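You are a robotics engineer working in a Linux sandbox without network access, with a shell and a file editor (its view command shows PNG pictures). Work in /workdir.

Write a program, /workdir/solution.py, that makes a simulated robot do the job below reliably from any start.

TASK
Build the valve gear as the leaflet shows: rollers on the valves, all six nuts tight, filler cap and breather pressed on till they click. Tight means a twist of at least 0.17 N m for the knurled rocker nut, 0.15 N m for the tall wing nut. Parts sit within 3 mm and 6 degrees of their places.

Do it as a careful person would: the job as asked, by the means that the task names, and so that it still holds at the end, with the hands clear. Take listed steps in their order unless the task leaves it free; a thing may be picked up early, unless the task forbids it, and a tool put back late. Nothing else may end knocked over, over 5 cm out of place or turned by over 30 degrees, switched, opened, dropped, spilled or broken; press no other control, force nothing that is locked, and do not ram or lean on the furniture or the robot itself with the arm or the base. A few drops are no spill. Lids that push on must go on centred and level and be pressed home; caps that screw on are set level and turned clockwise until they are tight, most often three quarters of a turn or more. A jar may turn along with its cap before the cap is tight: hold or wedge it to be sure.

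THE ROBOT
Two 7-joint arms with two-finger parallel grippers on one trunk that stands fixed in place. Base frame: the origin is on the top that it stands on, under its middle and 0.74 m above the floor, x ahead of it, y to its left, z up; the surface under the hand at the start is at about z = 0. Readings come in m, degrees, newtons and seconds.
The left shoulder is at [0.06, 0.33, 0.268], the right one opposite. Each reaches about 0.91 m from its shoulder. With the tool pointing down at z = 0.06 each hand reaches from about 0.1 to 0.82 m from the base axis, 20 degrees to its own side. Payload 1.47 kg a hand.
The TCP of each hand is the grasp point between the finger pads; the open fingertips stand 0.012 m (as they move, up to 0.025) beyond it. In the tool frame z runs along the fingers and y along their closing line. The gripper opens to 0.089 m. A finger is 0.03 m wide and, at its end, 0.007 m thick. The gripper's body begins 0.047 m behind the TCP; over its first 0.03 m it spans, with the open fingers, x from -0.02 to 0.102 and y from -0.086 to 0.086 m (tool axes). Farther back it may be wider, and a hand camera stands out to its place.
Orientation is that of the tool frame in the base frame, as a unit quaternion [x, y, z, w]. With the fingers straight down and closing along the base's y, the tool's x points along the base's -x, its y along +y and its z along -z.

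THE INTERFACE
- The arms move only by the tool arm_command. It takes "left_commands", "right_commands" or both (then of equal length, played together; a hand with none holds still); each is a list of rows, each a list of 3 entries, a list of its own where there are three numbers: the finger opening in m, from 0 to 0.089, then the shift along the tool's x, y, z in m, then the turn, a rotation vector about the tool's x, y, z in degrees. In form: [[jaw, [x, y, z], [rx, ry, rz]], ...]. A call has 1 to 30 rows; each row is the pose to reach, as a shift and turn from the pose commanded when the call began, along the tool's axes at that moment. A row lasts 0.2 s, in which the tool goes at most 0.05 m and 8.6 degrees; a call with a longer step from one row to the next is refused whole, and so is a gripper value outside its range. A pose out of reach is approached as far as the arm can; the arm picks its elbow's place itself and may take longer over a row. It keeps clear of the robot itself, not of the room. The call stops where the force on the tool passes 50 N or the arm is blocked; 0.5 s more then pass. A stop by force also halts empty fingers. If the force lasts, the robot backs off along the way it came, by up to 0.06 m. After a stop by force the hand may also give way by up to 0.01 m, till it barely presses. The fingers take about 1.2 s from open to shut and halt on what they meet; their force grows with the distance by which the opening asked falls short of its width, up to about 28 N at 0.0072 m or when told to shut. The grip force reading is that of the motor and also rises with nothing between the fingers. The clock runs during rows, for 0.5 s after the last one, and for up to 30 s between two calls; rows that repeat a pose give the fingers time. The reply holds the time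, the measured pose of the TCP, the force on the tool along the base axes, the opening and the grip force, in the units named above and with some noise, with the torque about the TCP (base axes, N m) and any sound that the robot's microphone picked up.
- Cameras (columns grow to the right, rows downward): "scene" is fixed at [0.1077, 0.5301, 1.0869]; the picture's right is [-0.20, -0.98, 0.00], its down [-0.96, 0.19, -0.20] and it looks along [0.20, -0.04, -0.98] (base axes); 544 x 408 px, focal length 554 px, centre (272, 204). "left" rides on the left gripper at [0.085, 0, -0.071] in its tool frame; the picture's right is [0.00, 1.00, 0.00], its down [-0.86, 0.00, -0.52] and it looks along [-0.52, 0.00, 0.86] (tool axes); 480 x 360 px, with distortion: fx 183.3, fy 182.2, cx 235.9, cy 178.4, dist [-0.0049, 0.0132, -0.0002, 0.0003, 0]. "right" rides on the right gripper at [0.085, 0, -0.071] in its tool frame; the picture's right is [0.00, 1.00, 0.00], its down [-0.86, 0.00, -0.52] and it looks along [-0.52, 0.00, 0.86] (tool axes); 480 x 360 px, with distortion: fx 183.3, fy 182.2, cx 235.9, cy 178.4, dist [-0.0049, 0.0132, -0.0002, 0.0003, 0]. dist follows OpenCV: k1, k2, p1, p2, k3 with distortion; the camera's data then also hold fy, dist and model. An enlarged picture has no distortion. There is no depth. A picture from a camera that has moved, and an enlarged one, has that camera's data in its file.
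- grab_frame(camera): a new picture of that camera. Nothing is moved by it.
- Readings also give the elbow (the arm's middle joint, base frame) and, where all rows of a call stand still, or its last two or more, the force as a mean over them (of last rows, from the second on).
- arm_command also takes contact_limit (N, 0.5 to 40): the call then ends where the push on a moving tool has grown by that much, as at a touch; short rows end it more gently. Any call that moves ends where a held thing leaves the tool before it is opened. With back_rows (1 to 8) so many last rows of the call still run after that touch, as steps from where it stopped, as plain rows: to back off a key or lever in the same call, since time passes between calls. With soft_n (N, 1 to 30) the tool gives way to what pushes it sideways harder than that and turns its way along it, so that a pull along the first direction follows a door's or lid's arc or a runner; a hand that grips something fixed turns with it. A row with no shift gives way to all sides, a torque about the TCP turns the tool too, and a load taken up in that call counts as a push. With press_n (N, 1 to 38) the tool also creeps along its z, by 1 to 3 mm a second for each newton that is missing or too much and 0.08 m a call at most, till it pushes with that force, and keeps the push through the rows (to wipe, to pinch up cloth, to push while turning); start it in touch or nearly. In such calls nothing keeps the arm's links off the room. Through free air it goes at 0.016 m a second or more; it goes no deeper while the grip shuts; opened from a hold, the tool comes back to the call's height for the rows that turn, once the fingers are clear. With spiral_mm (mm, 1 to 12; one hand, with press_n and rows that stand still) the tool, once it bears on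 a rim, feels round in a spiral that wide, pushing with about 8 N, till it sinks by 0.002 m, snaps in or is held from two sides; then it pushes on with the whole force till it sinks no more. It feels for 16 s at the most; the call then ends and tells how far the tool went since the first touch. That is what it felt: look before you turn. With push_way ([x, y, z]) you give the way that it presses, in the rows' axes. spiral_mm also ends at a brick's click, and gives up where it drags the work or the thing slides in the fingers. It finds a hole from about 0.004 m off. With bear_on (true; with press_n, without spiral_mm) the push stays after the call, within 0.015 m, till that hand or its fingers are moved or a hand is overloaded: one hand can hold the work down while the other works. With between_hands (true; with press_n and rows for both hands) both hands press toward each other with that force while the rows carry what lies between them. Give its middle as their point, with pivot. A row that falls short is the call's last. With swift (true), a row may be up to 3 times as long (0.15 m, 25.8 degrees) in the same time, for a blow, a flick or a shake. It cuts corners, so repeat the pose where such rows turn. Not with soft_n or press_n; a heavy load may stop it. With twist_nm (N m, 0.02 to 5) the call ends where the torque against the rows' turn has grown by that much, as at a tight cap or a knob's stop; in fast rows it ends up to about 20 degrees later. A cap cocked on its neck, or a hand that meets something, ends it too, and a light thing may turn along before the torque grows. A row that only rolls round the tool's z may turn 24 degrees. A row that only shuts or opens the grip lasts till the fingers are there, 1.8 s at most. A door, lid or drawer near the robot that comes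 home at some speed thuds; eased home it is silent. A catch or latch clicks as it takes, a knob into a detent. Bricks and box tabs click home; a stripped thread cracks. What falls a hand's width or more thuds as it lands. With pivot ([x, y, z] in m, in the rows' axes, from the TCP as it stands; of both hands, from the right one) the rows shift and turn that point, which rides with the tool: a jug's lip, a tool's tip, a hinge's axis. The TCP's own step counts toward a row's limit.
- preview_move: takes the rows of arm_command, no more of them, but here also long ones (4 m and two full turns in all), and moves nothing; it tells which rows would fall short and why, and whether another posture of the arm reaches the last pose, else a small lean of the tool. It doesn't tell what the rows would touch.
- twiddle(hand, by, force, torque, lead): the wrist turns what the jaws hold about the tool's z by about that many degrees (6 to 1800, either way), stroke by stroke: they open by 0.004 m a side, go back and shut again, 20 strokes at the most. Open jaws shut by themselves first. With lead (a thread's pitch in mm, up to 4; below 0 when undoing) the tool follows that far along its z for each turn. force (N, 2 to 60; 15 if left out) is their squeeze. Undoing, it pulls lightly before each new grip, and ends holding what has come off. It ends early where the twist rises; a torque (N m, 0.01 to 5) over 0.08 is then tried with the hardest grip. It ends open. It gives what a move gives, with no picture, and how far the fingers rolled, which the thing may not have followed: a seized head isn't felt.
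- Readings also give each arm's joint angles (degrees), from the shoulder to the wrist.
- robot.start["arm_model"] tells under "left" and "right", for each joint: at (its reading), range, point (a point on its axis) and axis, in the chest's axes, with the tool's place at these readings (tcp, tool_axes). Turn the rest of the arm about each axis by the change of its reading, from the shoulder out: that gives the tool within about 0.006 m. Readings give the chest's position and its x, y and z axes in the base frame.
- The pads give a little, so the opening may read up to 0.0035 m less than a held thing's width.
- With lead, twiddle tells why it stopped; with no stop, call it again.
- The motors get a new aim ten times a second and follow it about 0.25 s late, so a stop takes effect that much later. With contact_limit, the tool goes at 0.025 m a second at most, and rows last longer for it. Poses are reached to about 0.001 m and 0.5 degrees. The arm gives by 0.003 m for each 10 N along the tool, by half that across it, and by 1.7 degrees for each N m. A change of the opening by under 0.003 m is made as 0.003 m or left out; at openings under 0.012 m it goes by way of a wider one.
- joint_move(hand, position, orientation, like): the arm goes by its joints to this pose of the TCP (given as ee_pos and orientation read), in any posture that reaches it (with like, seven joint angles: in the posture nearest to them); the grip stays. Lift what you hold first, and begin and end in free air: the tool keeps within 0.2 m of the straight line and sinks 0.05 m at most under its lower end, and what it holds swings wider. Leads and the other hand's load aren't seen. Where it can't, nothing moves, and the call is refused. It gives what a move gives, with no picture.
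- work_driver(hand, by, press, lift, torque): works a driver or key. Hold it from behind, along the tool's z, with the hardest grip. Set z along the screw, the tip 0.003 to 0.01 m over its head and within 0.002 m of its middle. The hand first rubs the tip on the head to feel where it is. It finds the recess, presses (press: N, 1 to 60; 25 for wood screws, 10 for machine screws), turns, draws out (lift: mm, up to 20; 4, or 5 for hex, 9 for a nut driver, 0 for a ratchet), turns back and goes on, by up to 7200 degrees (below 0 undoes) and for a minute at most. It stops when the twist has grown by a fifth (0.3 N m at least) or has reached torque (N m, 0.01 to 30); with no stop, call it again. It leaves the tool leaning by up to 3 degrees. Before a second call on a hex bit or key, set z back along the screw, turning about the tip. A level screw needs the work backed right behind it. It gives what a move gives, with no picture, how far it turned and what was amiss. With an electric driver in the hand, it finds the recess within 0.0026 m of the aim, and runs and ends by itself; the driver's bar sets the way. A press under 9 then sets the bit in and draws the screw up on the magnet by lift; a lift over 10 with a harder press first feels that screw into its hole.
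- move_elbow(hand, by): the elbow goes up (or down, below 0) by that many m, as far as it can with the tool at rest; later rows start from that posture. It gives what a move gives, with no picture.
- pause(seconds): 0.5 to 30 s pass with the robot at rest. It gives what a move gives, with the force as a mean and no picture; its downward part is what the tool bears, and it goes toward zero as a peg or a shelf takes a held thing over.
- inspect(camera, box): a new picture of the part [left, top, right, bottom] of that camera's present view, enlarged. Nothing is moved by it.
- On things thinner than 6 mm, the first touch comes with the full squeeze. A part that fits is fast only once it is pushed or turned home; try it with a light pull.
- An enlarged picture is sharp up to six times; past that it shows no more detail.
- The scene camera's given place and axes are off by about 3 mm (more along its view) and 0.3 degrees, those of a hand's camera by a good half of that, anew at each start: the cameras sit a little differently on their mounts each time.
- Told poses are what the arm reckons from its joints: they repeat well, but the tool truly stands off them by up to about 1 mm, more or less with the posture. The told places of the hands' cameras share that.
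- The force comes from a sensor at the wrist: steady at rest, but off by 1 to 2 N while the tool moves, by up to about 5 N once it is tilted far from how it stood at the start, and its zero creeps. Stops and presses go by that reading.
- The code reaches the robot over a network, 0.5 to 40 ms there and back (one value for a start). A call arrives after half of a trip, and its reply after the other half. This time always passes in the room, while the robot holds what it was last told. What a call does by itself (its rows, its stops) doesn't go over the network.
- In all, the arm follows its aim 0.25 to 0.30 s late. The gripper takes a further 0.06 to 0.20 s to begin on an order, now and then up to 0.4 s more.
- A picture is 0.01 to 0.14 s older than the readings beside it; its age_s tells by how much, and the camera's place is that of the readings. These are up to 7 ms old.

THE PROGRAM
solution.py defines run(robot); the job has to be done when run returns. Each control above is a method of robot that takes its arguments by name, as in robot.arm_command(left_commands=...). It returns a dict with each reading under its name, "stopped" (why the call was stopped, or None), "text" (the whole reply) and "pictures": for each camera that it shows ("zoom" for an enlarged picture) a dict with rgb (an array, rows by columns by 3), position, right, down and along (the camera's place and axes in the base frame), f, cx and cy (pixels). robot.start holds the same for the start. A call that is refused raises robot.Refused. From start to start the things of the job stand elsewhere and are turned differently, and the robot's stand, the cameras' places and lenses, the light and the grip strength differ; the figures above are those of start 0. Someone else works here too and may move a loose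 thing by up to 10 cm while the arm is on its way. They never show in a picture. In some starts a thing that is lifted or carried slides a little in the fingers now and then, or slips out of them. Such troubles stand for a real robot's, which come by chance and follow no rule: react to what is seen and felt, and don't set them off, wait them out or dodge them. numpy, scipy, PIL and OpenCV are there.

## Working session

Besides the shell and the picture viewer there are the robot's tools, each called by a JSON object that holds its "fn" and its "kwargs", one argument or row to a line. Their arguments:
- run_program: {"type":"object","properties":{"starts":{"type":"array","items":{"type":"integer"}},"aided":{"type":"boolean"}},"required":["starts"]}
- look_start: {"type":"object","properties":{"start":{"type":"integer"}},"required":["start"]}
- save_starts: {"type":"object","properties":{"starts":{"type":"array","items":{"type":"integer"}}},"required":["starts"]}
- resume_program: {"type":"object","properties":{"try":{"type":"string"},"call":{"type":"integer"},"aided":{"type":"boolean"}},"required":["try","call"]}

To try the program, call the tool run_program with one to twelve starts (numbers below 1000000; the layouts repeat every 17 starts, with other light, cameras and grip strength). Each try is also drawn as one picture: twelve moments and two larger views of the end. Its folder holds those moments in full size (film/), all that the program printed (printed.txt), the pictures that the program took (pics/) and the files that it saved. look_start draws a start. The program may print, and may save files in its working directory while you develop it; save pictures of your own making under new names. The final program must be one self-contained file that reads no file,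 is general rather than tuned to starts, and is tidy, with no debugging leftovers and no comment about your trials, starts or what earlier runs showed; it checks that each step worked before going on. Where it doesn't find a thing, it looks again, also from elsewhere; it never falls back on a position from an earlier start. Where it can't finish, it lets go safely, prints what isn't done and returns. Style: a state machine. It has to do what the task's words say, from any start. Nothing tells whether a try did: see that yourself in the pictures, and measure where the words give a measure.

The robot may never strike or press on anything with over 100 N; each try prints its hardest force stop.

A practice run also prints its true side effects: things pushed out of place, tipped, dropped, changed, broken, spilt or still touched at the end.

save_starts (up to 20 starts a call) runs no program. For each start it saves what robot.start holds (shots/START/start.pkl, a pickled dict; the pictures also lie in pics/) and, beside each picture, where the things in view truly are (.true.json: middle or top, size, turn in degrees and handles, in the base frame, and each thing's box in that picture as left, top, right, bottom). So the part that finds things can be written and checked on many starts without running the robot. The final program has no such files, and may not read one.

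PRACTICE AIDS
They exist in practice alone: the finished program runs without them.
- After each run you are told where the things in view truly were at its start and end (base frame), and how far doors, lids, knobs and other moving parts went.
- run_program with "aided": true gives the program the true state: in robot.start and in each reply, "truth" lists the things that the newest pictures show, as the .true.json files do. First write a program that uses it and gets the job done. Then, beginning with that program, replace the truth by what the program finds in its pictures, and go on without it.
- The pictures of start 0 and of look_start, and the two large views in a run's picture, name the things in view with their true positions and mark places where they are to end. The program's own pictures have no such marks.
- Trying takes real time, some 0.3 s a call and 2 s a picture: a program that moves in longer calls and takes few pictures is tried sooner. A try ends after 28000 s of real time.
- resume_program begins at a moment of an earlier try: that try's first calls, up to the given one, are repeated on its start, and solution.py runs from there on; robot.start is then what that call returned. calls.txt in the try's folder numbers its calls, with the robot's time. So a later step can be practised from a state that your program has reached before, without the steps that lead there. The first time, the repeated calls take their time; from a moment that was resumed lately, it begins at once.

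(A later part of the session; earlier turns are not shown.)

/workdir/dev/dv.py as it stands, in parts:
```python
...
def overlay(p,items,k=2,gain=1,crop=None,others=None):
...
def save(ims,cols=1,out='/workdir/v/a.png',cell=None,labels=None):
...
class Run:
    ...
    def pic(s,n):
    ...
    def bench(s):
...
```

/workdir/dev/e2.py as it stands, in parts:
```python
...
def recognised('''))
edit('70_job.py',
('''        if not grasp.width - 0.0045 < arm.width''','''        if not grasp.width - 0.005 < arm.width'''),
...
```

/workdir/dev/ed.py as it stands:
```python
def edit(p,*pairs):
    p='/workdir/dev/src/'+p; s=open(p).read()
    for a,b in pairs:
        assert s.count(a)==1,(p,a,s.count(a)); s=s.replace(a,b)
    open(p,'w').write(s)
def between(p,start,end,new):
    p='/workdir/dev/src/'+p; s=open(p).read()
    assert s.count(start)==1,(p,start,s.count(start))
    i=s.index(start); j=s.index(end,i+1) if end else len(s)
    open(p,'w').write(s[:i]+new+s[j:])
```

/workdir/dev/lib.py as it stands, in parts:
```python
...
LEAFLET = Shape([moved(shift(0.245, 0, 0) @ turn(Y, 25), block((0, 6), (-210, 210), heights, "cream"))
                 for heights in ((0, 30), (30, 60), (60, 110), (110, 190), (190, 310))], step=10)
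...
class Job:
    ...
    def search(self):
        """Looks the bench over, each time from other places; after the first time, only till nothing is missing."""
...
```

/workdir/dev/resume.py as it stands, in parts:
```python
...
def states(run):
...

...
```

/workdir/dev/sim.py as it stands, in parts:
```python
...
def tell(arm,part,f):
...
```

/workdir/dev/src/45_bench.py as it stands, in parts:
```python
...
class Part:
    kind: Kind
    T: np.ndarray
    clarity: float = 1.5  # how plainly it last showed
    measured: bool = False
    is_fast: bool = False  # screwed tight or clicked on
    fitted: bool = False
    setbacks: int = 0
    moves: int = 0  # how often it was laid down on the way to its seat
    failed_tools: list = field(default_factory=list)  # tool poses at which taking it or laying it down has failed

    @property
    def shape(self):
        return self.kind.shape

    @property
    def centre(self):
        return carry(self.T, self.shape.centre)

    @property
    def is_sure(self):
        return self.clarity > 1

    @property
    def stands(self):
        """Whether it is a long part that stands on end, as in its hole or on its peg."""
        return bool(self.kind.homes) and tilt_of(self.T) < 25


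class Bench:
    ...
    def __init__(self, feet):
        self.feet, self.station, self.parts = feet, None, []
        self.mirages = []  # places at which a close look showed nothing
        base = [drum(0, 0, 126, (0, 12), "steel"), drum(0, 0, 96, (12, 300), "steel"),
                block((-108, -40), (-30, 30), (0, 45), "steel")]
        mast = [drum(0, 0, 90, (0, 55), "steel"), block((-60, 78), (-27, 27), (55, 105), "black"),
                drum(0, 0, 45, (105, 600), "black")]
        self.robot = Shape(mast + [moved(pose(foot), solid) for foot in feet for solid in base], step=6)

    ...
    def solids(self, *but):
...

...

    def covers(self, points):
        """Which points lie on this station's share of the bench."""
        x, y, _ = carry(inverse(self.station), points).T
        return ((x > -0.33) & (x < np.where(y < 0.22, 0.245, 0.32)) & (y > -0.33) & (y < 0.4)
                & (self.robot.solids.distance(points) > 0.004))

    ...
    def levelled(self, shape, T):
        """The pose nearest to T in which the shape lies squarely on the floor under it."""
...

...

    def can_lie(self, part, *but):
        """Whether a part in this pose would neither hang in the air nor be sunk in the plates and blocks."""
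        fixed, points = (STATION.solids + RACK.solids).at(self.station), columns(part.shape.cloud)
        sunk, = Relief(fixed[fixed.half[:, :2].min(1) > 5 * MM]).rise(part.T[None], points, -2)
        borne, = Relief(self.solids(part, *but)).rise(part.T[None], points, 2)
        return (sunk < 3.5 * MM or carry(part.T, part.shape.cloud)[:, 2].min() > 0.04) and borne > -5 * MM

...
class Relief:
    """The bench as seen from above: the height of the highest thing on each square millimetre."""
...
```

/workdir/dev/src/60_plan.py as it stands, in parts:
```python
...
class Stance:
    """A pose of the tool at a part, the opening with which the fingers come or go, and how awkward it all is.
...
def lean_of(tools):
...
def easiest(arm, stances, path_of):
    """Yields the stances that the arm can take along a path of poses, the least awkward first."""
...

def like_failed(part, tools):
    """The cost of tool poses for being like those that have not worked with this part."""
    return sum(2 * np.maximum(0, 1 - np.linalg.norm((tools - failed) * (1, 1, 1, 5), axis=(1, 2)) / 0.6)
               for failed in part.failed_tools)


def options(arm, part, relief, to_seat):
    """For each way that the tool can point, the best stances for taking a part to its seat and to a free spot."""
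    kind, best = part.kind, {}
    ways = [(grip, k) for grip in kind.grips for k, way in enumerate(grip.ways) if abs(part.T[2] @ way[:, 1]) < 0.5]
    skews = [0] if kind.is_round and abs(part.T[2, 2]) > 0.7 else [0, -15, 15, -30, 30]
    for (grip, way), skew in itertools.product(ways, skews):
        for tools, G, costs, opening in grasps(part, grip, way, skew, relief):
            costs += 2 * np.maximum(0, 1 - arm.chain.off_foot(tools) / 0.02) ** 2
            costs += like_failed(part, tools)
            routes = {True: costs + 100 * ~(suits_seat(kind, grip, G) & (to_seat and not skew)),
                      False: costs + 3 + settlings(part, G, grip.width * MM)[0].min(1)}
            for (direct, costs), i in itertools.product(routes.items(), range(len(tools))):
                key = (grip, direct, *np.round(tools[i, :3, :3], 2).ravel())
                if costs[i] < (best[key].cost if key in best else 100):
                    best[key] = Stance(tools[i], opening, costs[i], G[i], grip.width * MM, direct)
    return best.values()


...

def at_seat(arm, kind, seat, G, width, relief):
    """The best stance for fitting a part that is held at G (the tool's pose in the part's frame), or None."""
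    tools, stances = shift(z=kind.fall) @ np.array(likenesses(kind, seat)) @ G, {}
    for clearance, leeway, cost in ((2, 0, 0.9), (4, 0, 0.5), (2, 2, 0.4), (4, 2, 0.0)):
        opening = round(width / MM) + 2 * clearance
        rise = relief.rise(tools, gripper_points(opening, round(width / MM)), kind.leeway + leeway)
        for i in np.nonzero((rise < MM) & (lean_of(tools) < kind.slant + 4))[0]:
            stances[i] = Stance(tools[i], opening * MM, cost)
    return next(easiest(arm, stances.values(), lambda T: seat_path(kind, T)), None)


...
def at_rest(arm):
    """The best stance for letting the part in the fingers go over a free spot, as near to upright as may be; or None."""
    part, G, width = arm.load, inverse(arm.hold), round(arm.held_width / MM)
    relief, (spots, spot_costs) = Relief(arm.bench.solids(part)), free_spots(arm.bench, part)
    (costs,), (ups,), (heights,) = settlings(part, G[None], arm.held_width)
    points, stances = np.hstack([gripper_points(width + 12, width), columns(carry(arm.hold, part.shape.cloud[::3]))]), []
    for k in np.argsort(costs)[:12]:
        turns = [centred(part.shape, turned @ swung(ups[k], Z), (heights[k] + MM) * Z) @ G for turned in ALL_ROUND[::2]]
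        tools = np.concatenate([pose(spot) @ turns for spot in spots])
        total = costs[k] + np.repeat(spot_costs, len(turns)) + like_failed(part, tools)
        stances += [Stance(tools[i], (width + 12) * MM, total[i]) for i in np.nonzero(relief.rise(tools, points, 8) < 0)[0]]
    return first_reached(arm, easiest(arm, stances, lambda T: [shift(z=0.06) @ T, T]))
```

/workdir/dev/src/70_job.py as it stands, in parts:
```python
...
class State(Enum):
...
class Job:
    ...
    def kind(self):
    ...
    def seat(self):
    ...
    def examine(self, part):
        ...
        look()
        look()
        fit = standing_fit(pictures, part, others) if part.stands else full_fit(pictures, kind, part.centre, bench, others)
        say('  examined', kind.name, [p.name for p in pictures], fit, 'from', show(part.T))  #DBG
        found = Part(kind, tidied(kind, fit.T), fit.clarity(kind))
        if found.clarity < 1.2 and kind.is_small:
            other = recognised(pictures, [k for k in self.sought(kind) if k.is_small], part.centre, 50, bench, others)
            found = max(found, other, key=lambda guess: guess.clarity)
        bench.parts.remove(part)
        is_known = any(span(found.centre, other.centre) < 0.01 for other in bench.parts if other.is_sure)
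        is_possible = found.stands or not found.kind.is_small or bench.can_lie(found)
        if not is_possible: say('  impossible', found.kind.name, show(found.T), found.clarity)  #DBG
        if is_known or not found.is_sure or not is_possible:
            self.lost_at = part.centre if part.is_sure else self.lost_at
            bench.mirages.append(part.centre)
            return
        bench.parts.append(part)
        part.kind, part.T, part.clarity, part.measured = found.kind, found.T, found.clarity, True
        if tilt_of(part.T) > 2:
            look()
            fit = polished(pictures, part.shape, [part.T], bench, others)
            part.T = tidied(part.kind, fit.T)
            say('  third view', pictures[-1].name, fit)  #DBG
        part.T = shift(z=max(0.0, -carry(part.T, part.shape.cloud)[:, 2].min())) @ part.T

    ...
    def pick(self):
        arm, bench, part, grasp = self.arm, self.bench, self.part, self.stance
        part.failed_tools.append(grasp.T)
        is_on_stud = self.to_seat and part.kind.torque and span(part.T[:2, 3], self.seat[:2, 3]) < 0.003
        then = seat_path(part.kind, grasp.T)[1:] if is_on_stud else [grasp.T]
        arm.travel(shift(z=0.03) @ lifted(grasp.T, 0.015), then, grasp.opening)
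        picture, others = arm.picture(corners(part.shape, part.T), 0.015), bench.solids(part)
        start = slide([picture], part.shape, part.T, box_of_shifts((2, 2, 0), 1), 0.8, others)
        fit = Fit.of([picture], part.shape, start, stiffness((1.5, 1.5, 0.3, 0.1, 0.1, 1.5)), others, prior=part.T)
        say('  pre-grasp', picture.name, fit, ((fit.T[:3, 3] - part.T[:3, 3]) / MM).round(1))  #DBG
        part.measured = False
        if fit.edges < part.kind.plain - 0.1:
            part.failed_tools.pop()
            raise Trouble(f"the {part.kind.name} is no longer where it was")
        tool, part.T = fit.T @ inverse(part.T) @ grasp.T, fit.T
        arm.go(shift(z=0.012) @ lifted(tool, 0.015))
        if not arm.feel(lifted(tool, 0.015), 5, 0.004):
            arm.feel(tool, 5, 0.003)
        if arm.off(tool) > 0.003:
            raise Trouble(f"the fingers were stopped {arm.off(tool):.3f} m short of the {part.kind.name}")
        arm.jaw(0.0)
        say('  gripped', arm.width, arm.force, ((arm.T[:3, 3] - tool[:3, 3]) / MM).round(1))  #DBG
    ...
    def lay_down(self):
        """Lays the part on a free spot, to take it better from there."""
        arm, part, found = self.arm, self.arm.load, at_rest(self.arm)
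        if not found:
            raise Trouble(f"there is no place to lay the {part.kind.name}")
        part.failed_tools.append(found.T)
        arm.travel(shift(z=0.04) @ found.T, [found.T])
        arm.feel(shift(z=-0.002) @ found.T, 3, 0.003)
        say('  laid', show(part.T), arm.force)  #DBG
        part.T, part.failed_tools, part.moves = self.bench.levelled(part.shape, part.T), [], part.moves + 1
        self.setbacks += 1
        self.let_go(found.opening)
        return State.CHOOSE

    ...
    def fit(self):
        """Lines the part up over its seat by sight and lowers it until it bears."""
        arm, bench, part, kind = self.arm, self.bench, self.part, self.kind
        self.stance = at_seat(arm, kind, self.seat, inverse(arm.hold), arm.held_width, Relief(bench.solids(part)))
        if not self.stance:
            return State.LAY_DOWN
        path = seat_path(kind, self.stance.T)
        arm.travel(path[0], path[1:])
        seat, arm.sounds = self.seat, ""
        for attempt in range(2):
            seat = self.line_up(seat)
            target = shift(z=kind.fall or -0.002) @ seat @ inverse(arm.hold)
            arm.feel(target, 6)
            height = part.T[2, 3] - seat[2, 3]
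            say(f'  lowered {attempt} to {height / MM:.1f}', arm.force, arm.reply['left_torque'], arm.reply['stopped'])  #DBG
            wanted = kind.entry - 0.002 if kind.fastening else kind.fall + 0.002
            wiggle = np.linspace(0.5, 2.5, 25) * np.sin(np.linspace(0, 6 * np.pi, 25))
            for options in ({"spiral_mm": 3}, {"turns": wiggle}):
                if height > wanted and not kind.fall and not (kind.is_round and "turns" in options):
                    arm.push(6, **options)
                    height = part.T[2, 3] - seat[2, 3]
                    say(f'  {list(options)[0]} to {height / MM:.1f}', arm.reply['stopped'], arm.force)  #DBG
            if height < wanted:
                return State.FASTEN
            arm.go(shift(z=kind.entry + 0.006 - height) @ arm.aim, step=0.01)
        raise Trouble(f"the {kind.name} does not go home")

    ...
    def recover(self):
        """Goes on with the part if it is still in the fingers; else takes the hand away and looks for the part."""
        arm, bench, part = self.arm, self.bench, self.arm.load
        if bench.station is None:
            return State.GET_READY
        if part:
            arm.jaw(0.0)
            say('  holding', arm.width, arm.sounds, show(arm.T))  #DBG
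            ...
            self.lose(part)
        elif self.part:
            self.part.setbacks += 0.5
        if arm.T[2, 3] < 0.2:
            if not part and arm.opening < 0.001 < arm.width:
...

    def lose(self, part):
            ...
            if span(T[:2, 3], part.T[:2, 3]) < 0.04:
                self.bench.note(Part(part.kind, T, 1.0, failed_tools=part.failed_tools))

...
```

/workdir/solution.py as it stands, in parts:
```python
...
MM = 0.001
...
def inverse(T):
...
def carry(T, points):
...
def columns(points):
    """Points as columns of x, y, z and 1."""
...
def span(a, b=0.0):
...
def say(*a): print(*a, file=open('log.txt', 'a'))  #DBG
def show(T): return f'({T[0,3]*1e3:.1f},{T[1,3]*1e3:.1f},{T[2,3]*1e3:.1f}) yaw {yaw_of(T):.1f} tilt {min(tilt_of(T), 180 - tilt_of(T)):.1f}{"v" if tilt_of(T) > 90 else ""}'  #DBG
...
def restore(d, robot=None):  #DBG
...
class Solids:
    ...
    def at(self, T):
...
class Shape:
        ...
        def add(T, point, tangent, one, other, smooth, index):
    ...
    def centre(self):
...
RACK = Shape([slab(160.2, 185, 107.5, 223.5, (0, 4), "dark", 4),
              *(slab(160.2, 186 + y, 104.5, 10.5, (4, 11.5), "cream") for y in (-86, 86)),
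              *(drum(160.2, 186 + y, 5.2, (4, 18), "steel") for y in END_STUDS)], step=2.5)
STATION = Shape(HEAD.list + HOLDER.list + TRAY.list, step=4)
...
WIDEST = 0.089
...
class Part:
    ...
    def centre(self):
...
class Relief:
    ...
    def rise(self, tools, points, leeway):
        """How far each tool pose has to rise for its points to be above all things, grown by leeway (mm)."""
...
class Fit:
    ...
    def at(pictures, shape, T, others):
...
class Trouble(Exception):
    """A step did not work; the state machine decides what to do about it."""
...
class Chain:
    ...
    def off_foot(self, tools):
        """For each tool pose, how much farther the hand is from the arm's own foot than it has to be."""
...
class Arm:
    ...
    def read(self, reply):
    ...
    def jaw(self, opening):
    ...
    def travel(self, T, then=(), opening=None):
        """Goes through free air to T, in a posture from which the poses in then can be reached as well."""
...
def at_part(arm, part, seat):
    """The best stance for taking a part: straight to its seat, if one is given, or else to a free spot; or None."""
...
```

```bash
cd /workdir; awk '/MEASURE 6 /{c=1} c' runs/024_start57/log.txt | head -32 | cut -c1-220; echo; awk '/PLAN 18 /{c=1} c' runs/024_start52/log.txt | grep -E "PLAN|plan|TROUBLE|laid" | head -40 | cut -c1-200
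```

```text
1493 cpu125 MEASURE 6 gasket
1493 cpu125 PLAN 6 gasket
  plan seat (407.7,577.4,35.8) yaw 90.0 tilt 1.4v G (-42.9,0.0,23.8) yaw 90.0 tilt 0.0v w 0.008199999999999999 open 0.02 1.3
1493 cpu126 PICK 6 gasket
  pre-grasp 559 <(449.7,577.3,11.6) yaw -0.0 tilt 1.3 m1296 e0.73 t0.98> [-0.3 -0.2  0.7]
  gripped 0.0079 [-0.7  0.3 -0.3] [-0.1 -0.1 -0.5]
  true [ 0.  -0.  -0.3] yaw 0 tilt 0/1.2
  hold 566 <(450.0,577.9,67.5) yaw -0.0 tilt 1.0 m893 e0.69 t0.93> [-0.1  0.1 -0.2] [-0.2 -0.1 -0. ] <(450.0,577.9,67.1) yaw -0.1 tilt 0.1 m934 e0.71 t0.94> [-0.1  0.1  0.2] [-1.1 -0.3  0. ]
1507 cpu126 FIT 6 gasket
1507 cpu126 LAY_DOWN 6 gasket
  laid (89.6,592.6,1.9) yaw -60.2 tilt 0.2 [-0.3 -0.2  0.6]
1518 cpu127 CHOOSE 6 gasket
1518 cpu127 MEASURE 6 gasket
  examined gasket [572, 574] <(89.6,592.2,-0.4) yaw 119.7 tilt 0.2 m3188 e0.79 t0.99> from (89.6,592.6,1.9) yaw -60.2 tilt 0.2
1523 cpu128 PLAN 6 gasket
  plan seat (68.4,629.5,25.6) yaw 29.7 tilt 0.2v G (42.9,0.0,25.3) yaw -90.0 tilt 0.0v w 0.008199999999999999 open 0.02 2.8
1523 cpu129 PICK 6 gasket
  pre-grasp 577 <(89.6,592.7,-0.1) yaw 119.6 tilt 0.2 m1420 e0.80 t0.99> [ 0.   0.5 -0.5]
  gripped 0.0079 [-0.9  0.2 -0.4] [0.  0.2 0. ]
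  true [ 0.7  0.2 -0. ] yaw -180 tilt 0/0.3
  hold 584 <(89.4,592.9,54.8) yaw 119.7 tilt 0.2 m1007 e0.75 t0.96> [ 0.2 -0.   0.2] [ 0.   0.1 -0. ] <(89.4,592.9,54.7) yaw 119.7 tilt 0.2 m1008 e0.75 t0.96> [0.2 0.  0.3] [-0.1  0.1 -0. ]
1536 cpu129 FIT 6 gasket
  true [0.1 0.2 0.4] yaw -180 tilt 0/0.1
  hold 588 <(290.0,392.9,80.5) yaw -0.2 tilt 0.2 m924 e0.73 t0.93> [-0.1 -0.   0.1] [ 0.   0.1 -0.1] <(289.9,392.9,80.4) yaw -0.2 tilt 0.3 m923 e0.72 t0.93> [-0.1  0.   0.2] [-0.   0.2 -0.1]
  head <(289.7,393.3,0.4) yaw -0.0 tilt 0.1 m-77 e0.31 t0.39> [ 0.   0.6 -0. ] error 0.5
  lowered 0 to 14.0 [-0.5 -0.7  0.5] [0.02, -0.15, 0.03] None
1550 cpu130 FASTEN 6 gasket
1554 cpu130 CHECK 6 gasket
  check [593] <(290.9,392.5,50.5) yaw -0.0 tilt 0.5 m979 e0.78 t0.97> [ 1.2 -0.   0.1] 0.5 [ 0.3 -0.6 -0.4] yaw -180 tilt 0/0.1
1554 cpu130 CHOOSE 5 
1554 cpu130 MEASURE 5 cover
  examined cover [595, 597] <(425.6,177.7,0.4) yaw 13.9 tilt 0.1 m2744 e0.68 t0.85> from (428.2,177.8,5.1) yaw 14.5 tilt 2.2

429 cpu103 PLAN 18 pushrod
  plan seat (421.2,495.9,48.0) yaw 0.1 tilt 33.0v G (-18.2,0.0,71.9) yaw 180.0 tilt 56.3v w 0.0078 open 0.02 2.1
TROUBLE PICK the fingers did not close on the pushrod
455 cpu108 PLAN 18 pushrod
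  plan seat (462.9,398.1,29.7) yaw 53.3 tilt 33.4v G (-25.5,0.0,67.9) yaw -180.0 tilt 56.3v w 0.0078 open 0.02 4.2
498 cpu111 PLAN 17 pushrod
  plan seat (412.1,503.8,43.3) yaw 18.4 tilt 44.0v G (-14.2,8.2,-2.9) yaw 150.0 tilt 56.2 w 0.0078 open 0.012 2.8
TROUBLE PICK the fingers did not close on the pushrod
523 cpu116 PLAN 17 pushrod
  plan seat (408.3,498.2,48.0) yaw 0.2 tilt 34.0v G (-19.6,0.0,-2.9) yaw 180.0 tilt 56.2 w 0.0078 open 0.02 3.7
TROUBLE PICK the fingers did not close on the pushrod
547 cpu120 PLAN 17 pushrod
547 cpu120 PLAN 17 gasket
  plan move (462.7,617.9,36.3) yaw -84.2 tilt 7.4v G (42.9,0.0,23.8) yaw -90.0 tilt 0.0v w 0.008199999999999999 open 0.02 5.2
  laid (150.4,613.0,14.9) yaw -150.3 tilt 12.0 [-0.4  0.3 -0.6]
588 cpu123 PLAN 17 pushrod
  plan seat (386.6,497.4,34.6) yaw 9.7 tilt 36.7v G (-19.7,5.3,-10.9) yaw 165.0 tilt 56.2 w 0.0078 open 0.012 8.8
TROUBLE PICK the fingers did not close on the pushrod
618 cpu128 PLAN 17 pushrod
  plan move (404.2,480.5,39.4) yaw 20.1 tilt 36.6v G (-26.2,-7.0,1.1) yaw -165.0 tilt 56.3 w 0.0078 open 0.03 12.7
TROUBLE PICK the fingers did not close on the pushrod
644 cpu130 PLAN 17 pushrod
  plan move (395.6,497.0,39.3) yaw 149.8 tilt 33.9v G (-24.0,0.0,-2.8) yaw -0.0 tilt 56.3 w 0.0078 open 0.034 9.7
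TROUBLE PICK the fingers did not close on the pushrod
667 cpu133 PLAN 17 pushrod
  plan move (470.5,491.8,38.2) yaw -179.4 tilt 4.0v G (-23.2,0.0,74.4) yaw -13.5 tilt 90.0 w 0.0078 open 0.02 11.7
TROUBLE PICK the fingers did not close on the pushrod
688 cpu135 PLAN 17 pushrod
  plan move (403.6,491.0,37.2) yaw 0.0 tilt 0.1v G (-23.8,0.0,7.0) yaw 30.5 tilt 90.0v w 0.0078 open 0.02 11.7
TROUBLE PICK the pushrod did not come up
721 cpu140 PLAN 17 pushrod
  plan move (458.3,393.2,25.7) yaw 165.8 tilt 0.3v G (-21.8,0.0,7.0) yaw -43.2 tilt 90.0v w 0.0078 open 0.02 10.1
  laid (500.0,395.6,3.8) yaw 11.1 tilt 89.9v [0.4 0.3 1.7]
760 cpu143 PLAN 17 pushrod
  plan seat (440.4,429.9,29.7) yaw -29.6 tilt 33.8v G (-25.7,0.0,1.1) yaw -180.0 tilt 56.2 w 0.0078 open 0.02 4.4
792 cpu144 PLAN 16 pushrod guide
  plan seat (389.4,441.4,25.2) yaw 31.9 tilt 11.2v G (3.6,0.0,24.5) yaw -0.0 tilt 11.3v w 0.058 open 0.07 0.7
828 cpu148 PLAN 15 pushrod guide
  plan seat (137.4,243.3,26.3) yaw 173.8 tilt 22.9v G (-2.9,0.0,26.2) yaw 0.0 tilt 22.5v w 0.058 open 0.07 5.6
TROUBLE PICK the arm fell short by 0.146 m: None
```

```bash
cd /workdir; cat > /tmp/e.py <<'E'
from ed import *
edit('45_bench.py',
("    failed_tools: list = field(default_factory=list)  # tool poses at which taking it or laying it down has failed\n",""),
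("""        self.mirages = []  # places at which a close look showed nothing
""","""        self.mirages = []  # places at which a close look showed nothing
        self.failed_tools = []  # tool poses at which taking a part or laying it down has failed
"""),
("""    def covers(self""","""    def forget(self, part):
        self.parts.remove(part)
        self.mirages.append(part.centre)

    def covers(self"""),
("def can_lie(self, part, *but):","def can_lie(self, part):"),
("Relief(self.solids(part, *but)).rise","Relief(self.solids(part)).rise"))
edit('60_plan.py',
("""def like_failed(part, tools):
    \"\"\"The cost of tool poses for being like those that have not worked with this part.\"\"\"
    return sum(2 * np.maximum(0, 1 - np.linalg.norm((tools - failed) * (1, 1, 1, 5), axis=(1, 2)) / 0.6)
               for failed in part.failed_tools)
""","""def like_failed(bench, tools):
    \"\"\"The cost of tool poses for being like those that have not worked.\"\"\"
    return sum(2 * np.maximum(0, 1 - np.linalg.norm((tools - failed) * (1, 1, 1, 10), axis=(1, 2)) / 0.6)
               for failed in bench.failed_tools)
"""),
("costs += like_failed(part, tools)","costs += like_failed(arm.bench, tools)"),
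("+ like_failed(part, tools)","+ like_failed(arm.bench, tools)"),
("def at_seat(arm, kind, seat, G, width, relief):","def at_seat(arm, kind, seat, G, width, relief, slack=MM):"),
("""        for i in np.nonzero((rise < MM) & (lean_of(tools) < kind.slant + 4))[0]:
            stances[i] = Stance(tools[i], opening * MM, cost)
    return next(easiest(arm, stances.values(), lambda T""","""        costs = cost + np.maximum(0, rise) / MM
        for i in np.nonzero((rise < slack) & (lean_of(tools) < kind.slant + 4))[0]:
            if i not in stances or costs[i] < stances[i].cost:
                stances[i] = Stance(tools[i], opening * MM, costs[i])
    return next(easiest(arm, stances.values(), lambda T"""))
edit('70_job.py',
("        part.failed_tools.append(grasp.T)\n","        bench.failed_tools.append(grasp.T)\n"),
("            part.failed_tools.pop()\n            raise","            bench.failed_tools.pop()\n            raise"),
("        part.failed_tools.pop()\n        arm.go","        bench.failed_tools.pop()\n        arm.go"),
("        part.failed_tools.append(found.T)\n","        self.bench.failed_tools.append(found.T)\n"),
("        part.T, part.failed_tools, part.moves = self.bench.levelled(part.shape, part.T), [], part.moves + 1\n","        self.bench.failed_tools.pop()\n        part.T, part.moves = self.bench.levelled(part.shape, part.T), part.moves + 1\n"),
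("Part(part.kind, T, 1.0, failed_tools=part.failed_tools)","Part(part.kind, T, 1.0)"),
("arm.held_width, Relief(bench.solids(part)))","arm.held_width, Relief(bench.solids(part)), 3 * MM)"),
("""        elif self.part:
            self.part.setbacks += 0.5
""","""        elif self.part in bench.parts:
            self.part.setbacks += 0.5
            if self.part.setbacks > 2.5 and not self.part.stands and not self.part.is_fast:
                bench.forget(self.part)
"""),
("""        bench.parts.remove(part)
        is_known""","""        bench.forget(part)
        is_known"""),
("""            bench.mirages.append(part.centre)
            return
        bench.parts.append(part)
""","""            return
        bench.mirages.pop()
        bench.parts.append(part)
"""))
E
cd dev; PYTHONPATH=. python3 /tmp/e.py; cd ..; cat dev/build.py; cat > dev/t4.py <<'E'
class DropJob(Job):
    def __init__(self, robot):
        super().__init__(robot)
        self.rng = np.random.default_rng(int(abs(np.asarray(robot.start["pictures"]["left"]["rgb"]).astype(int).sum())))
        self.dropped = set()

    def drop(self, where):
        arm = self.arm
        say('DROP', where, self.part.kind.name, show(self.part.T))
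        arm.jaw(min(arm.width + 0.012, WIDEST))
        raise Trouble('dropped on purpose')

    def fit(self):
        arm = self.arm
        if len(self.steps) not in self.dropped:
            self.dropped.add(len(self.steps))
            u, f = self.rng.random(), self.rng.uniform(0.1, 1.0)
            if u < P_LIFT:
                self.drop('lift')
            if u < P_LIFT + P_WAY:
                mid = arm.aim.copy()
                mid[:3, 3] += f * (self.seat[:3, 3] - self.part.T[:3, 3])
                mid[2, 3] = arm.aim[2, 3] + 0.15 - carry(self.part.T, self.part.shape.cloud)[:, 2].min()
                arm.travel(mid)
                self.drop('way')
        return super().fit()

    def finish(self):
        super().finish()
        if len(self.steps) > 1 and self.bench.station is not None:
            say('SKIPPED', self.kind.name)
            self.steps.pop(0)
            self.part, self.setbacks, self.searches, self.skips = None, 0, 0, getattr(self, 'skips', 0) + 1
            return State.CHOOSE if self.skips < 3 else None


P_LIFT, P_WAY, PATIENCE = 0.18, 0.12, 12


def run(robot):
    DropJob(robot).run()
E
python3 dev/build.py dev/t4.py; python3 -c "
import ast;ast.parse(open('solution.py').read())"; sed -i 's/for p in job.bench.parts: p.failed_tools=\[\]; p.is_fast=False/job.bench.failed_tools=[]/' /tmp/t.py; ./py /tmp/t.py | head -3; cat dev/rnd.py | head -50
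```

```text
import glob,sys,re
def source(debug=True,upto='99'):
    out=''
    for f in sorted(glob.glob('/workdir/dev/src/[0-9]*.py')):
        if f.split('/')[-1][:2]<=upto: out+=open(f).read()
    if not debug: out=''.join(l for l in out.splitlines(True) if '#DBG' not in l)
    return out
if __name__=='__main__':
    a=sys.argv[1:]
    if a and a[0]=='final': open('/workdir/solution.py','w').write(source(False))
    elif a and a[0]=='lib': open('/workdir/dev/lib.py','w').write(source())
    elif a: open('/workdir/solution.py','w').write(source()+'\n\n'+open(a[0]).read())
    else: open('/workdir/solution.py','w').write(source())
024_start53 537.4 knurled nut at (175.6,276.9,59.4) yaw -175.2 tilt 4.7 -> ('(349.9,32.0,1.0) yaw -120.0 tilt 0.0', 'lean 34 c1.5') 0.3s H [0.24 0.04]
024_start53 753.6 knurled nut at (166.7,335.1,54.7) yaw -4.1 tilt 0.2 -> ('(369.9,51.9,1.0) yaw 60.0 tilt 0.0', 'lean 34 c1.4') 0.3s H [0.24 0.04]
024_start53 1168.8 knurled nut at (18.3,99.1,54.3) yaw -1.2 tilt 0.6 -> ('(359.9,51.9,1.0) yaw 180.0 tilt 0.0', 'lean 12 c1.3') 0.3s H [0.24 0.04]
from sim import *
d0=pickle.load(open('/workdir/dev/fails022.pkl','rb'))[34]
def random_case(rng,mode):
    b=Bench(d0['feet']); b.station=shift(*TR[rng.integers(17)]['H'],0)
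    arm=FakeArm(d0,b); solids=b.solids()
    kind=[GUIDES,GUIDES,ROCKERS,ROCKERS,ROCKERS,NUTS,NUTS,BREATHERS][rng.integers(8)] if mode!='drop' else [RODS,GUIDES,ROCKERS,NUTS,WING_NUTS,BREATHERS,CAPS][rng.integers(7)]
    rest=kind.rests[rng.integers(len(kind.rests))] if mode=='drop' else UPRIGHT
    while True:
        if mode=='base': c=b.feet[0]+spin(Z*rng.uniform(-110,110))@X*rng.uniform(0.085,0.16)
        else: c=carry(b.station,(rng.uniform(-0.13,0.13),rng.uniform(-0.2,0.2),0))
        T=b.levelled(kind.shape,centred(kind.shape,turn(Z,rng.uniform(0,360))@rest,c+0.01*Z)); T=tidied(kind,T)
        P=carry(T,kind.shape.cloud)
        if P[:,2].min()<0.03 and solids.distance(P+0.0005*Z).min()>0 and solids.distance(P[P[:,2]>P[:,2].min()+0.003]).min()>0.002: break
    part=Part(kind,T); b.parts=[part]
    return arm,part,b.station@kind.seats[0]
if __name__=='__main__':
    mode,n=sys.argv[1],int(sys.argv[2]); cs=[]
    for k in range(n):
        arm,part,seat=random_case(np.random.default_rng(k),mode); t=time.time(); f=at_part(arm,part,seat); t=time.time()-t
        cs.append((f.cost if f else 99,bool(f and f.to_seat),t))
        if not f or len(sys.argv)>3:
            v=part.centre-arm.chain.foot
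            print(k,part.kind.name,show(inverse(arm.bench.station)@part.T),f'r {span(v[:2]):.3f} dir {np.degrees(np.arctan2(v[1],v[0])):.0f} {t:.1f}s p{arm.previews}',tell(arm,part,f))
    cs=np.array(cs); print('none',(cs[:,0]==99).sum(),'seat',cs[:,1].sum(),'of',n,'cost pct',np.percentile(cs[:,0],[25,50,75,90]),'t',cs[:,2].mean(),cs[:,2].max())
```

```bash
cd /workdir; cat > dev/lint.py <<'E'
import sys,ast,builtins,re,dis,types
src=open('/workdir/solution.py').read(); g={'__name__':'solution'}; sys.modules['solution']=types.ModuleType('solution'); g=sys.modules['solution'].__dict__
code=compile(src,'solution.py','exec'); exec(code,g)
used=set()
def walk(c):
    for i in dis.get_instructions(c):
        if i.opname in('LOAD_GLOBAL','LOAD_NAME'):
            used.add(i.argval)
            if i.opname=='LOAD_GLOBAL' and i.argval not in g and not hasattr(builtins,i.argval): print('undefined',i.argval,c.co_name)
    for k in c.co_consts:
        if isinstance(k,types.CodeType): walk(k)
walk(code)
print('unused globals',[k for k in g if k not in used and not k.startswith('__') and k!='run'])
t=ast.parse(src); attrs={n.attr for n in ast.walk(t) if isinstance(n,ast.Attribute) and isinstance(n.ctx,ast.Load)}
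print('unused methods',[f.name for c in ast.walk(t) if isinstance(c,ast.ClassDef) for f in c.body if isinstance(f,ast.FunctionDef) and f.name not in attrs and not f.name.startswith('__')])
for f in ast.walk(t):
    if isinstance(f,ast.FunctionDef):
        st={n.id for n in ast.walk(f) if isinstance(n,ast.Name) and isinstance(n.ctx,ast.Store)}|{a.arg for a in f.args.args}; ld={n.id for n in ast.walk(f) if isinstance(n,ast.Name) and isinstance(n.ctx,ast.Load)}
        if st-ld-{'_','self','s'}: print('unused local',f.name,st-ld-{'_','self'})
print('long lines',[i+1 for i,l in enumerate(src.split('\n')) if len(l)>125 and '#DBG' not in l])
E
python3 dev/lint.py; cat > /tmp/t.py <<'E'
from sim import *
from resume import states
for run in ('024_start53','024_start56'):
    seen=set()
    for d in states(run):
        if d['state']!='PLAN': continue
        job=restore(d)[0]; arm=job.arm; job.bench.failed_tools=[]
        if span(job.part.centre[:2])>0.2: continue
        arm.reaches=lambda T,o: arm.chain.off_foot(T[None])[0]>0.011
        f=at_part(arm,job.part,job.seat if job.to_seat else None)
        print(run,d['t'],job.part.kind.name,show(job.part.T),tell(arm,job.part,f), job.bench.can_lie(job.part))
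n=0
for run in sorted(os.listdir('runs')):
    if not run.startswith('024'): continue
    for d in states(run):
        if d['state']!='PLAN': continue
        job=restore(d)[0]; p=job.part; n+=1
        if p.kind.is_small and not p.stands and not job.bench.can_lie(p): print('cannot',run,d['t'],p.kind.name,show(p.T),round(p.clarity,2))
print(n)
E
./py /tmp/t.py | cut -c1-230
```

```text
unused globals ['restore']
unused methods ['persistent_id', 'reducer_override', 'persistent_load', 'get_ready', 'search', 'identify', 'choose', 'measure', 'plan', 'pick', 'fasten', 'twiddle', 'strokes', 'press', 'check', 'recover']
long lines [1213, 1432]
024_start53 366.7 rocker (128.1,-32.9,0.4) yaw 14.7 tilt 0.1 seat c3.8 lean 22 skew 0 G (-10.7,0.0,32.9) yaw 180.0 tilt 22.5v w20/32 bite 6.6 foot 218 gap 3.7 True
024_start53 472.6 rocker (98.0,131.3,0.0) yaw 25.1 tilt 0.2 seat c2.2 lean 11 skew 0 G (3.7,0.0,28.6) yaw 0.0 tilt 11.2v w20/32 bite 11.7 foot 49 gap 1.1 True
024_start53 777.2 knurled nut (100.3,-58.6,0.7) yaw -16.5 tilt 0.2 seat c4.1 lean 0 skew 0 G (0.0,-0.0,31.0) yaw -60.0 tilt 0.0v w22/34 bite 8.5 foot 266 gap 4.4 True
024_start53 1148.1 knurled nut (17.4,99.6,0.0) yaw -1.2 tilt 0.1 move c5.6 lean 11 skew 0 G (3.6,2.1,30.6) yaw 30.0 tilt 11.3v w22/34 bite 8.6 foot 87 gap 3.1 -> tilt 0 lean 11 low 1.0 c1.2 True
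024_start53 1152.3 knurled nut (17.4,99.6,0.0) yaw -1.2 tilt 0.1 move c5.6 lean 11 skew 0 G (3.6,2.1,30.6) yaw 30.0 tilt 11.3v w22/34 bite 8.6 foot 87 gap 3.1 -> tilt 0 lean 11 low 1.0 c1.2 True
cannot 024_start52 429.1 pushrod (492.9,496.1,29.0) yaw -179.9 tilt 89.3 1.61
cannot 024_start52 497.5 pushrod (414.9,495.6,29.1) yaw -0.1 tilt 90.0 1.55
cannot 024_start52 523.3 pushrod (411.2,498.2,28.5) yaw 0.2 tilt 89.8 1.76
cannot 024_start52 547.4 pushrod (469.9,493.4,11.3) yaw -180.0 tilt 89.9 1.18
cannot 024_start52 666.8 pushrod (397.9,491.1,9.9) yaw 0.6 tilt 86.0 1.62
cannot 024_start52 2464.8 breather (354.5,300.2,0.0) yaw 9.1 tilt 0.2 1.58
cannot 024_start56 363.2 pushrod (357.3,470.8,12.9) yaw 179.8 tilt 89.8 1.52
cannot 024_start59 367.0 rocker (306.4,427.1,5.2) yaw -70.2 tilt 8.4 1.37
cannot 024_start62 250.4 pushrod guide (316.2,292.1,0.0) yaw 152.1 tilt 0.1 1.83
cannot 024_start64 1844.5 wing nut (301.4,389.7,34.4) yaw -90.7 tilt 68.1v 1.23
cannot 024_start64 1862.8 wing nut (305.4,391.3,22.1) yaw -90.1 tilt 78.8v 1.36
cannot 024_start64 1880.0 wing nut (308.0,391.3,16.0) yaw -92.2 tilt 87.4v 1.23
cannot 024_start64 1897.5 wing nut (304.5,391.2,22.3) yaw -91.2 tilt 77.5v 1.4
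250
```

```bash
cd /workdir; cat > /tmp/t.py <<'E'
from sim import *
from resume import states
def vals(b,part):
    fixed, points = (STATION.solids + RACK.solids).at(b.station), columns(part.shape.cloud)
    return Relief(fixed[fixed.half[:, :2].min(1) > 5 * MM]).rise(part.T[None], points, -2)[0]/MM, Relief(b.solids(part)).rise(part.T[None], points, 2)[0]/MM
for run in sorted(os.listdir('runs')):
    if not run.startswith('024'): continue
    for d in states(run):
        if d['state']!='PLAN': continue
        job=restore(d)[0]; p=job.part
        if p.kind.is_small and not p.stands:
            s,b=vals(job.bench,p)
            if s>2 or b<-2 or p.kind.homes: print(run,d['t'],p.kind.name,show(inverse(job.bench.station)@p.T),round(p.clarity,2),'sunk %.1f borne %.1f'%(s,b))
E
./py /tmp/t.py | cut -c1-230; sed -n '1213p;1432p' solution.py
```

```text
024_start52 429.1 pushrod (203.1,103.2,28.9) yaw -174.7 tilt 89.3 1.61 sunk -13.5 borne -13.5
024_start52 454.6 pushrod (213.7,59.6,3.8) yaw -114.2 tilt 89.7 1.99 sunk 0.0 borne 0.0
024_start52 497.5 pushrod (125.1,102.7,29.0) yaw -42.6 tilt 89.9 1.55 sunk -13.6 borne -13.6
024_start52 523.3 pushrod (121.4,105.3,28.3) yaw -13.1 tilt 89.7 1.76 sunk -13.3 borne -13.0
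024_start52 547.4 pushrod (180.1,100.5,11.3) yaw -133.8 tilt 89.9 1.18 sunk 4.2 borne 4.2
024_start52 587.8 pushrod (107.7,99.1,14.8) yaw -17.5 tilt 89.8 1.57 sunk 0.5 borne 4.1
024_start52 618.5 pushrod (108.5,98.5,13.1) yaw -26.1 tilt 89.9 1.8 sunk 2.2 borne 5.8
024_start52 644.1 pushrod (107.4,99.0,15.1) yaw -15.7 tilt 89.8 1.02 sunk 0.1 borne 3.7
024_start52 666.8 pushrod (108.1,98.1,9.8) yaw -0.2 tilt 86.0 1.62 sunk 5.3 borne 5.6
024_start52 688.2 pushrod (106.9,98.0,13.3) yaw -28.0 tilt 89.9 1.31 sunk 2.0 borne 7.3
024_start52 721.3 pushrod (175.3,-1.4,3.9) yaw 175.3 tilt 89.7 2.02 sunk 0.0 borne 9.9
024_start52 759.5 pushrod (149.7,37.5,4.0) yaw -50.4 tilt 89.9 1.95 sunk -0.2 borne -0.2
024_start52 2464.8 breather (64.9,-92.8,0.1) yaw 9.1 tilt 0.2 1.58 sunk 5.8 borne 21.9
024_start55 280.0 pushrod (246.6,17.9,6.1) yaw 19.3 tilt 90.0 2.22 sunk -2.1 borne 25.2
024_start55 412.5 pushrod (248.5,74.6,8.3) yaw -65.9 tilt 89.8 2.22 sunk -4.4 borne 22.8
024_start55 423.1 pushrod (249.7,5.6,17.0) yaw 31.1 tilt 90.0 1.9 sunk -13.0 borne 14.3
024_start55 433.8 pushrod (250.6,6.0,10.5) yaw -22.4 tilt 90.0v 1.42 sunk -6.5 borne 20.8
024_start55 444.4 pushrod (250.1,5.5,9.2) yaw 58.7 tilt 89.9 1.71 sunk -5.2 borne 22.0
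024_start55 457.9 pushrod (249.2,74.7,11.7) yaw -85.6 tilt 88.9 2.12 sunk -7.8 borne 19.4
024_start55 474.5 pushrod (249.3,73.6,13.2) yaw -27.5 tilt 90.0 2.22 sunk -9.3 borne 18.0
024_start55 485.5 pushrod (249.3,72.8,10.5) yaw -88.6 tilt 79.2 1.76 sunk -6.7 borne 20.6
024_start55 498.1 pushrod (250.0,4.1,11.1) yaw 29.2 tilt 90.0 2.22 sunk -7.1 borne 20.2
024_start55 508.2 pushrod (249.6,73.8,9.2) yaw -28.8 tilt 90.0 1.64 sunk -5.2 borne 22.0
024_start55 519.7 pushrod (249.2,72.9,11.9) yaw -82.6 tilt 89.4 2.22 sunk -8.0 borne 19.3
024_start55 529.7 pushrod (249.3,72.9,13.4) yaw -80.7 tilt 89.6 2.06 sunk -9.5 borne 17.8
024_start55 541.4 pushrod (249.4,72.7,13.3) yaw -66.2 tilt 89.8 2.22 sunk -9.4 borne 17.9
024_start55 551.8 pushrod (249.5,73.2,12.4) yaw -89.1 tilt 85.9 1.77 sunk -8.5 borne 18.7
024_start55 563.2 pushrod (249.3,73.5,12.3) yaw -89.1 tilt 86.1 1.8 sunk -8.4 borne 18.9
024_start56 363.2 pushrod (66.8,278.3,13.0) yaw -178.3 tilt 89.8 1.52 sunk 4.5 borne 11.7
024_start56 465.7 pushrod (74.2,270.5,6.4) yaw -176.0 tilt 89.9 1.15 sunk 1.4 borne 10.0
024_start56 488.0 pushrod (2.5,270.5,15.8) yaw -1.9 tilt 89.8 1.22 sunk -7.9 borne 0.6
024_start56 1046.7 pushrod (237.6,-9.6,6.5) yaw -86.0 tilt 89.6 1.52 sunk -2.5 borne 23.7
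024_start56 1057.3 pushrod (237.7,-12.5,6.1) yaw -84.8 tilt 89.8 1.49 sunk -2.1 borne 24.4
024_start56 1067.7 pushrod (238.0,-21.7,5.3) yaw -85.9 tilt 89.6 1.78 sunk -1.3 borne 24.9
024_start56 1078.1 pushrod (238.4,-32.2,6.3) yaw -83.2 tilt 89.8 1.7 sunk -2.3 borne 24.5
024_start56 1088.3 pushrod (238.6,-36.0,6.3) yaw -70.5 tilt 90.0 2.03 sunk -2.3 borne 24.7
024_start56 1099.2 pushrod (240.8,-106.2,4.0) yaw 88.7 tilt 89.8 1.8 sunk 0.0 borne 26.7
024_start56 1109.9 pushrod (239.1,-36.4,6.9) yaw -86.9 tilt 89.3 1.59 sunk -2.9 borne 23.4
024_start56 1120.4 pushrod (241.3,-105.7,6.2) yaw 86.1 tilt 89.9 1.74 sunk -2.2 borne 24.9
024_start59 367.0 rocker (16.6,134.2,5.0) yaw -70.3 tilt 8.3 1.37 sunk 43.1 borne 43.1
024_start62 250.4 pushrod guide (75.9,-50.8,-0.2) yaw 151.9 tilt 0.1 1.83 sunk 5.9 borne 5.9
024_start64 1844.5 wing nut (11.9,-102.9,34.1) yaw -90.7 tilt 68.1v 1.23 sunk 44.7 borne 116.0
024_start64 1862.8 wing nut (15.9,-101.4,21.9) yaw -90.1 tilt 78.7v 1.36 sunk 45.6 borne 124.7
024_start64 1880.0 wing nut (18.6,-101.3,15.7) yaw -92.3 tilt 87.4v 1.23 sunk 49.8 borne 127.7
024_start64 1897.5 wing nut (15.0,-101.5,22.1) yaw -91.2 tilt 77.4v 1.4 sunk 46.6 borne 124.9
024_start66 388.0 pushrod (254.0,201.6,3.9) yaw -41.7 tilt 69.1 2.22 sunk 0.0 borne 154.5
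024_start66 402.4 pushrod (254.7,206.1,3.9) yaw -32.3 tilt 55.8 2.22 sunk -0.3 borne 145.6
024_start66 411.5 pushrod (258.4,203.2,8.0) yaw -43.9 tilt 73.5 2.15 sunk -3.9 borne 155.9
024_start66 422.2 pushrod (249.7,203.0,3.7) yaw -36.4 tilt 60.7 2.22 sunk 0.0 borne 146.0
024_start66 435.1 pushrod (258.2,215.8,4.2) yaw 55.4 tilt 90.0v 2.22 sunk 0.0 borne 172.1
024_start66 446.8 pushrod (248.8,196.3,3.9) yaw -43.9 tilt 66.4 2.22 sunk 0.0 borne 148.2
024_start66 608.5 pushrod (249.6,217.4,4.2) yaw 3.3 tilt 89.4 1.48 sunk 0.0 borne 0.0
024_start66 619.2 pushrod (247.1,219.6,4.2) yaw 1.7 tilt 81.4 1.3 sunk 0.0 borne 0.0
024_start66 630.3 pushrod (258.3,220.0,5.8) yaw 4.1 tilt 89.5 1.3 sunk -1.6 borne -1.6
024_start66 639.7 pushrod (254.3,219.9,4.8) yaw 3.7 tilt 89.4 1.23 sunk -0.6 borne -0.6
024_start66 649.8 pushrod (247.0,219.8,4.5) yaw 3.6 tilt 89.3 1.28 sunk -0.3 borne -0.3
024_start66 660.0 pushrod (246.9,219.6,4.8) yaw 4.6 tilt 89.5 1.24 sunk -0.6 borne -0.6
024_start66 670.4 pushrod (247.0,219.9,4.6) yaw 2.9 tilt 89.3 1.3 sunk -0.4 borne -0.4
024_start66 680.3 pushrod (246.9,219.8,5.2) yaw 2.8 tilt 89.2 1.26 sunk -1.0 borne -1.0
    return np.linalg.norm(others - posture, axis=1) / 500 + (others[:, 5] * posture[5] < 0) * (1.0 if posture[5] > 0 else 0.2)
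        text = self.robot.preview_move(**{self.side + "_commands": [[opening, step[:3, 3].tolist(), spin_of(step).tolist()]]})["text"]
```

```bash
cd /workdir; grep -h "examined pushrod" runs/024_start56/log.txt | tail -6 | cut -c1-120; grep -h "examined pushrod" runs/024_start55/log.txt | sed -n '4,7p' | cut -c1-120;  grep -h "examined pushrod" runs/024_start66/log.txt | sed -n '4,20p' | cut -c1-120; cat > /tmp/v.py <<'E'
from dv import *
from resume import states
import re
ims=[]
for run,idx in (('024_start56',-4),('024_start55',6),('024_start66',6)):
    r=Run(run); job=restore(states(run)[-1])[0]
    L=[l for l in r.log if 'examined pushrod' in l][idx]; ns=eval(re.search(r'\[.*?\]',L).group(0)); print(L)
    for n in ns: p=r.pic(n); ims.append(overlay(p,[(LEAFLET,job.bench.station)],k=1))
    p=r.pic(max(n for n in r.meta if n<ns[0]-3 and r.pic(n).f[0]<420) ); ims.append(overlay(p,[(LEAFLET,job.bench.station)],k=1))
save(ims,3,cell=(440,330))
E
./py /tmp/v.py | cut -c1-150
```

```text
  examined pushrod [834, 836] <(528.0,170.2,5.0) yaw 2.4 tilt 89.6 m234 e0.62 t0.95> from (527.5,179.6,5.9) yaw -87.9 ti
  examined pushrod [842, 844] <(530.8,91.4,7.0) yaw -179.0 tilt 89.1v m208 e0.60 t0.89> from (527.9,170.4,5.2) yaw -87.9
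  examined pushrod [849, 851] <(528.4,156.0,6.6) yaw 2.3 tilt 89.9 m256 e0.71 t0.93> from (528.3,159.9,6.1) yaw -87.9 ti
  examined pushrod [856, 858] <(528.5,155.0,5.5) yaw 3.9 tilt 87.9v m218 e0.63 t0.88> from (528.5,156.1,6.2) yaw -88.0 t
  examined pushrod [863, 865] <(531.2,86.5,5.8) yaw -124.5 tilt 90.0v m195 e0.56 t0.86> from (530.5,85.9,3.9) yaw 92.0 t
  examined pushrod [870, 872] <(530.5,86.6,3.9) yaw -175.1 tilt 86.8 m211 e0.61 t0.87> from (528.9,155.7,6.8) yaw -88.0 
  examined pushrod [187, 189] <(276.3,200.5,2.8) yaw 27.3 tilt 0.2 m80 e0.64 t0.95> from (276.0,202.1,4.3) yaw 0.1 tilt 
  examined pushrod [212, 214] <(276.3,240.0,4.0) yaw 3.1 tilt 0.1 m105 e0.69 t0.86> from (275.9,242.1,4.4) yaw 0.1 tilt 
  examined pushrod [241, 243] <(275.5,281.2,3.8) yaw 2.9 tilt 0.2 m80 e0.65 t0.91> from (275.8,282.1,4.4) yaw 0.1 tilt 0
  examined pushrod [267, 269] <(488.7,448.8,14.2) yaw -178.3 tilt 88.2v m221 e0.78 t1.00> from (486.0,461.5,5.9) yaw 90.
  examined pushrod [126, 129] <(325.6,290.3,2.1) yaw 1.5 tilt 0.2 m77 e0.66 t0.86> from (325.7,291.1,4.6) yaw -0.0 tilt 
  examined pushrod [147, 149] <(368.7,291.0,-0.4) yaw -6.3 tilt 0.1 m60 e0.65 t0.44> from (370.1,291.9,-1.3) yaw -0.1 ti
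  examined pushrod [151, 153] <(326.3,329.9,3.5) yaw 1.3 tilt 0.1 m72 e0.62 t0.85> from (325.7,331.1,4.6) yaw -0.0 tilt 
  examined pushrod [171, 174] <(370.2,351.4,-1.6) yaw 37.9 tilt 0.2 m50 e0.64 t0.37> from (370.0,352.1,-0.6) yaw 30.3 ti
  examined pushrod [176, 178] <(314.9,432.8,12.3) yaw 70.1 tilt 0.2 m81 e0.78 t0.99> from (314.6,432.2,13.6) yaw 74.9 ti
  examined pushrod [275, 277] <(593.6,660.9,34.3) yaw -121.4 tilt 56.7v m132 e0.85 t1.00> from (543.8,693.6,3.6) yaw -41
  examined pushrod [283, 285] <(548.6,699.7,14.7) yaw 40.2 tilt 81.9 m226 e0.75 t1.00> from (544.5,698.1,3.5) yaw -32.4 
  examined pushrod [290, 292] <(539.4,696.2,-7.7) yaw 52.1 tilt 63.4 m241 e0.83 t1.00> from (548.2,695.3,7.6) yaw -44.1 
  examined pushrod [298, 300] <(594.1,661.8,34.5) yaw -123.3 tilt 59.1v m136 e0.85 t1.00> from (539.5,695.1,3.4) yaw -36
  examined pushrod [305, 307] <(538.8,689.0,-12.9) yaw 47.4 tilt 68.3 m110 e0.84 t1.00> from (548.0,707.8,3.9) yaw 131.2
  examined pushrod [313, 315] <(579.5,702.3,32.1) yaw -32.6 tilt 80.2v m13 e0.24 t0.88> from (538.5,688.4,3.5) yaw -44.1
  examined pushrod guide [370, 372] <(569.6,707.1,12.7) yaw -90.3 tilt 77.7v m57 e0.48 t0.48> from (577.4,725.4,23.0) ya
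  examined pushrod [410, 412] <(536.8,711.5,2.6) yaw 89.2 tilt 79.6 m193 e0.46 t0.98> from (539.4,709.4,3.9) yaw -0.8 ti
  examined pushrod [418, 420] <(616.1,711.8,8.4) yaw -89.2 tilt 85.2v m199 e0.45 t1.00> from (536.9,711.6,3.8) yaw 1.4 t
  examined pushrod [425, 427] <(613.4,711.9,9.4) yaw -89.9 tilt 86.1v m189 e0.43 t1.00> from (548.1,712.1,5.4) yaw -0.5 
  examined pushrod [432, 434] <(605.8,711.7,3.5) yaw -90.2 tilt 89.6v m192 e0.45 t0.99> from (544.1,711.9,4.4) yaw -0.2 
  examined pushrod [439, 441] <(536.7,711.7,3.3) yaw 89.7 tilt 89.7 m189 e0.43 t0.99> from (536.8,711.8,4.2) yaw -0.1 ti
  examined pushrod [849, 851] <(528.4,156.0,6.6) yaw 2.3 tilt 89.9 m256 e0.71 t0.93> from (528.3,159.9,6.1) yaw -87.9 tilt 89.9
  examined pushrod [267, 269] <(488.7,448.8,14.2) yaw -178.3 tilt 88.2v m221 e0.78 t1.00> from (486.0,461.5,5.9) yaw 90.9 tilt 89.9
  examined pushrod [171, 174] <(370.2,351.4,-1.6) yaw 37.9 tilt 0.2 m50 e0.64 t0.37> from (370.0,352.1,-0.6) yaw 30.3 tilt 0.2
```

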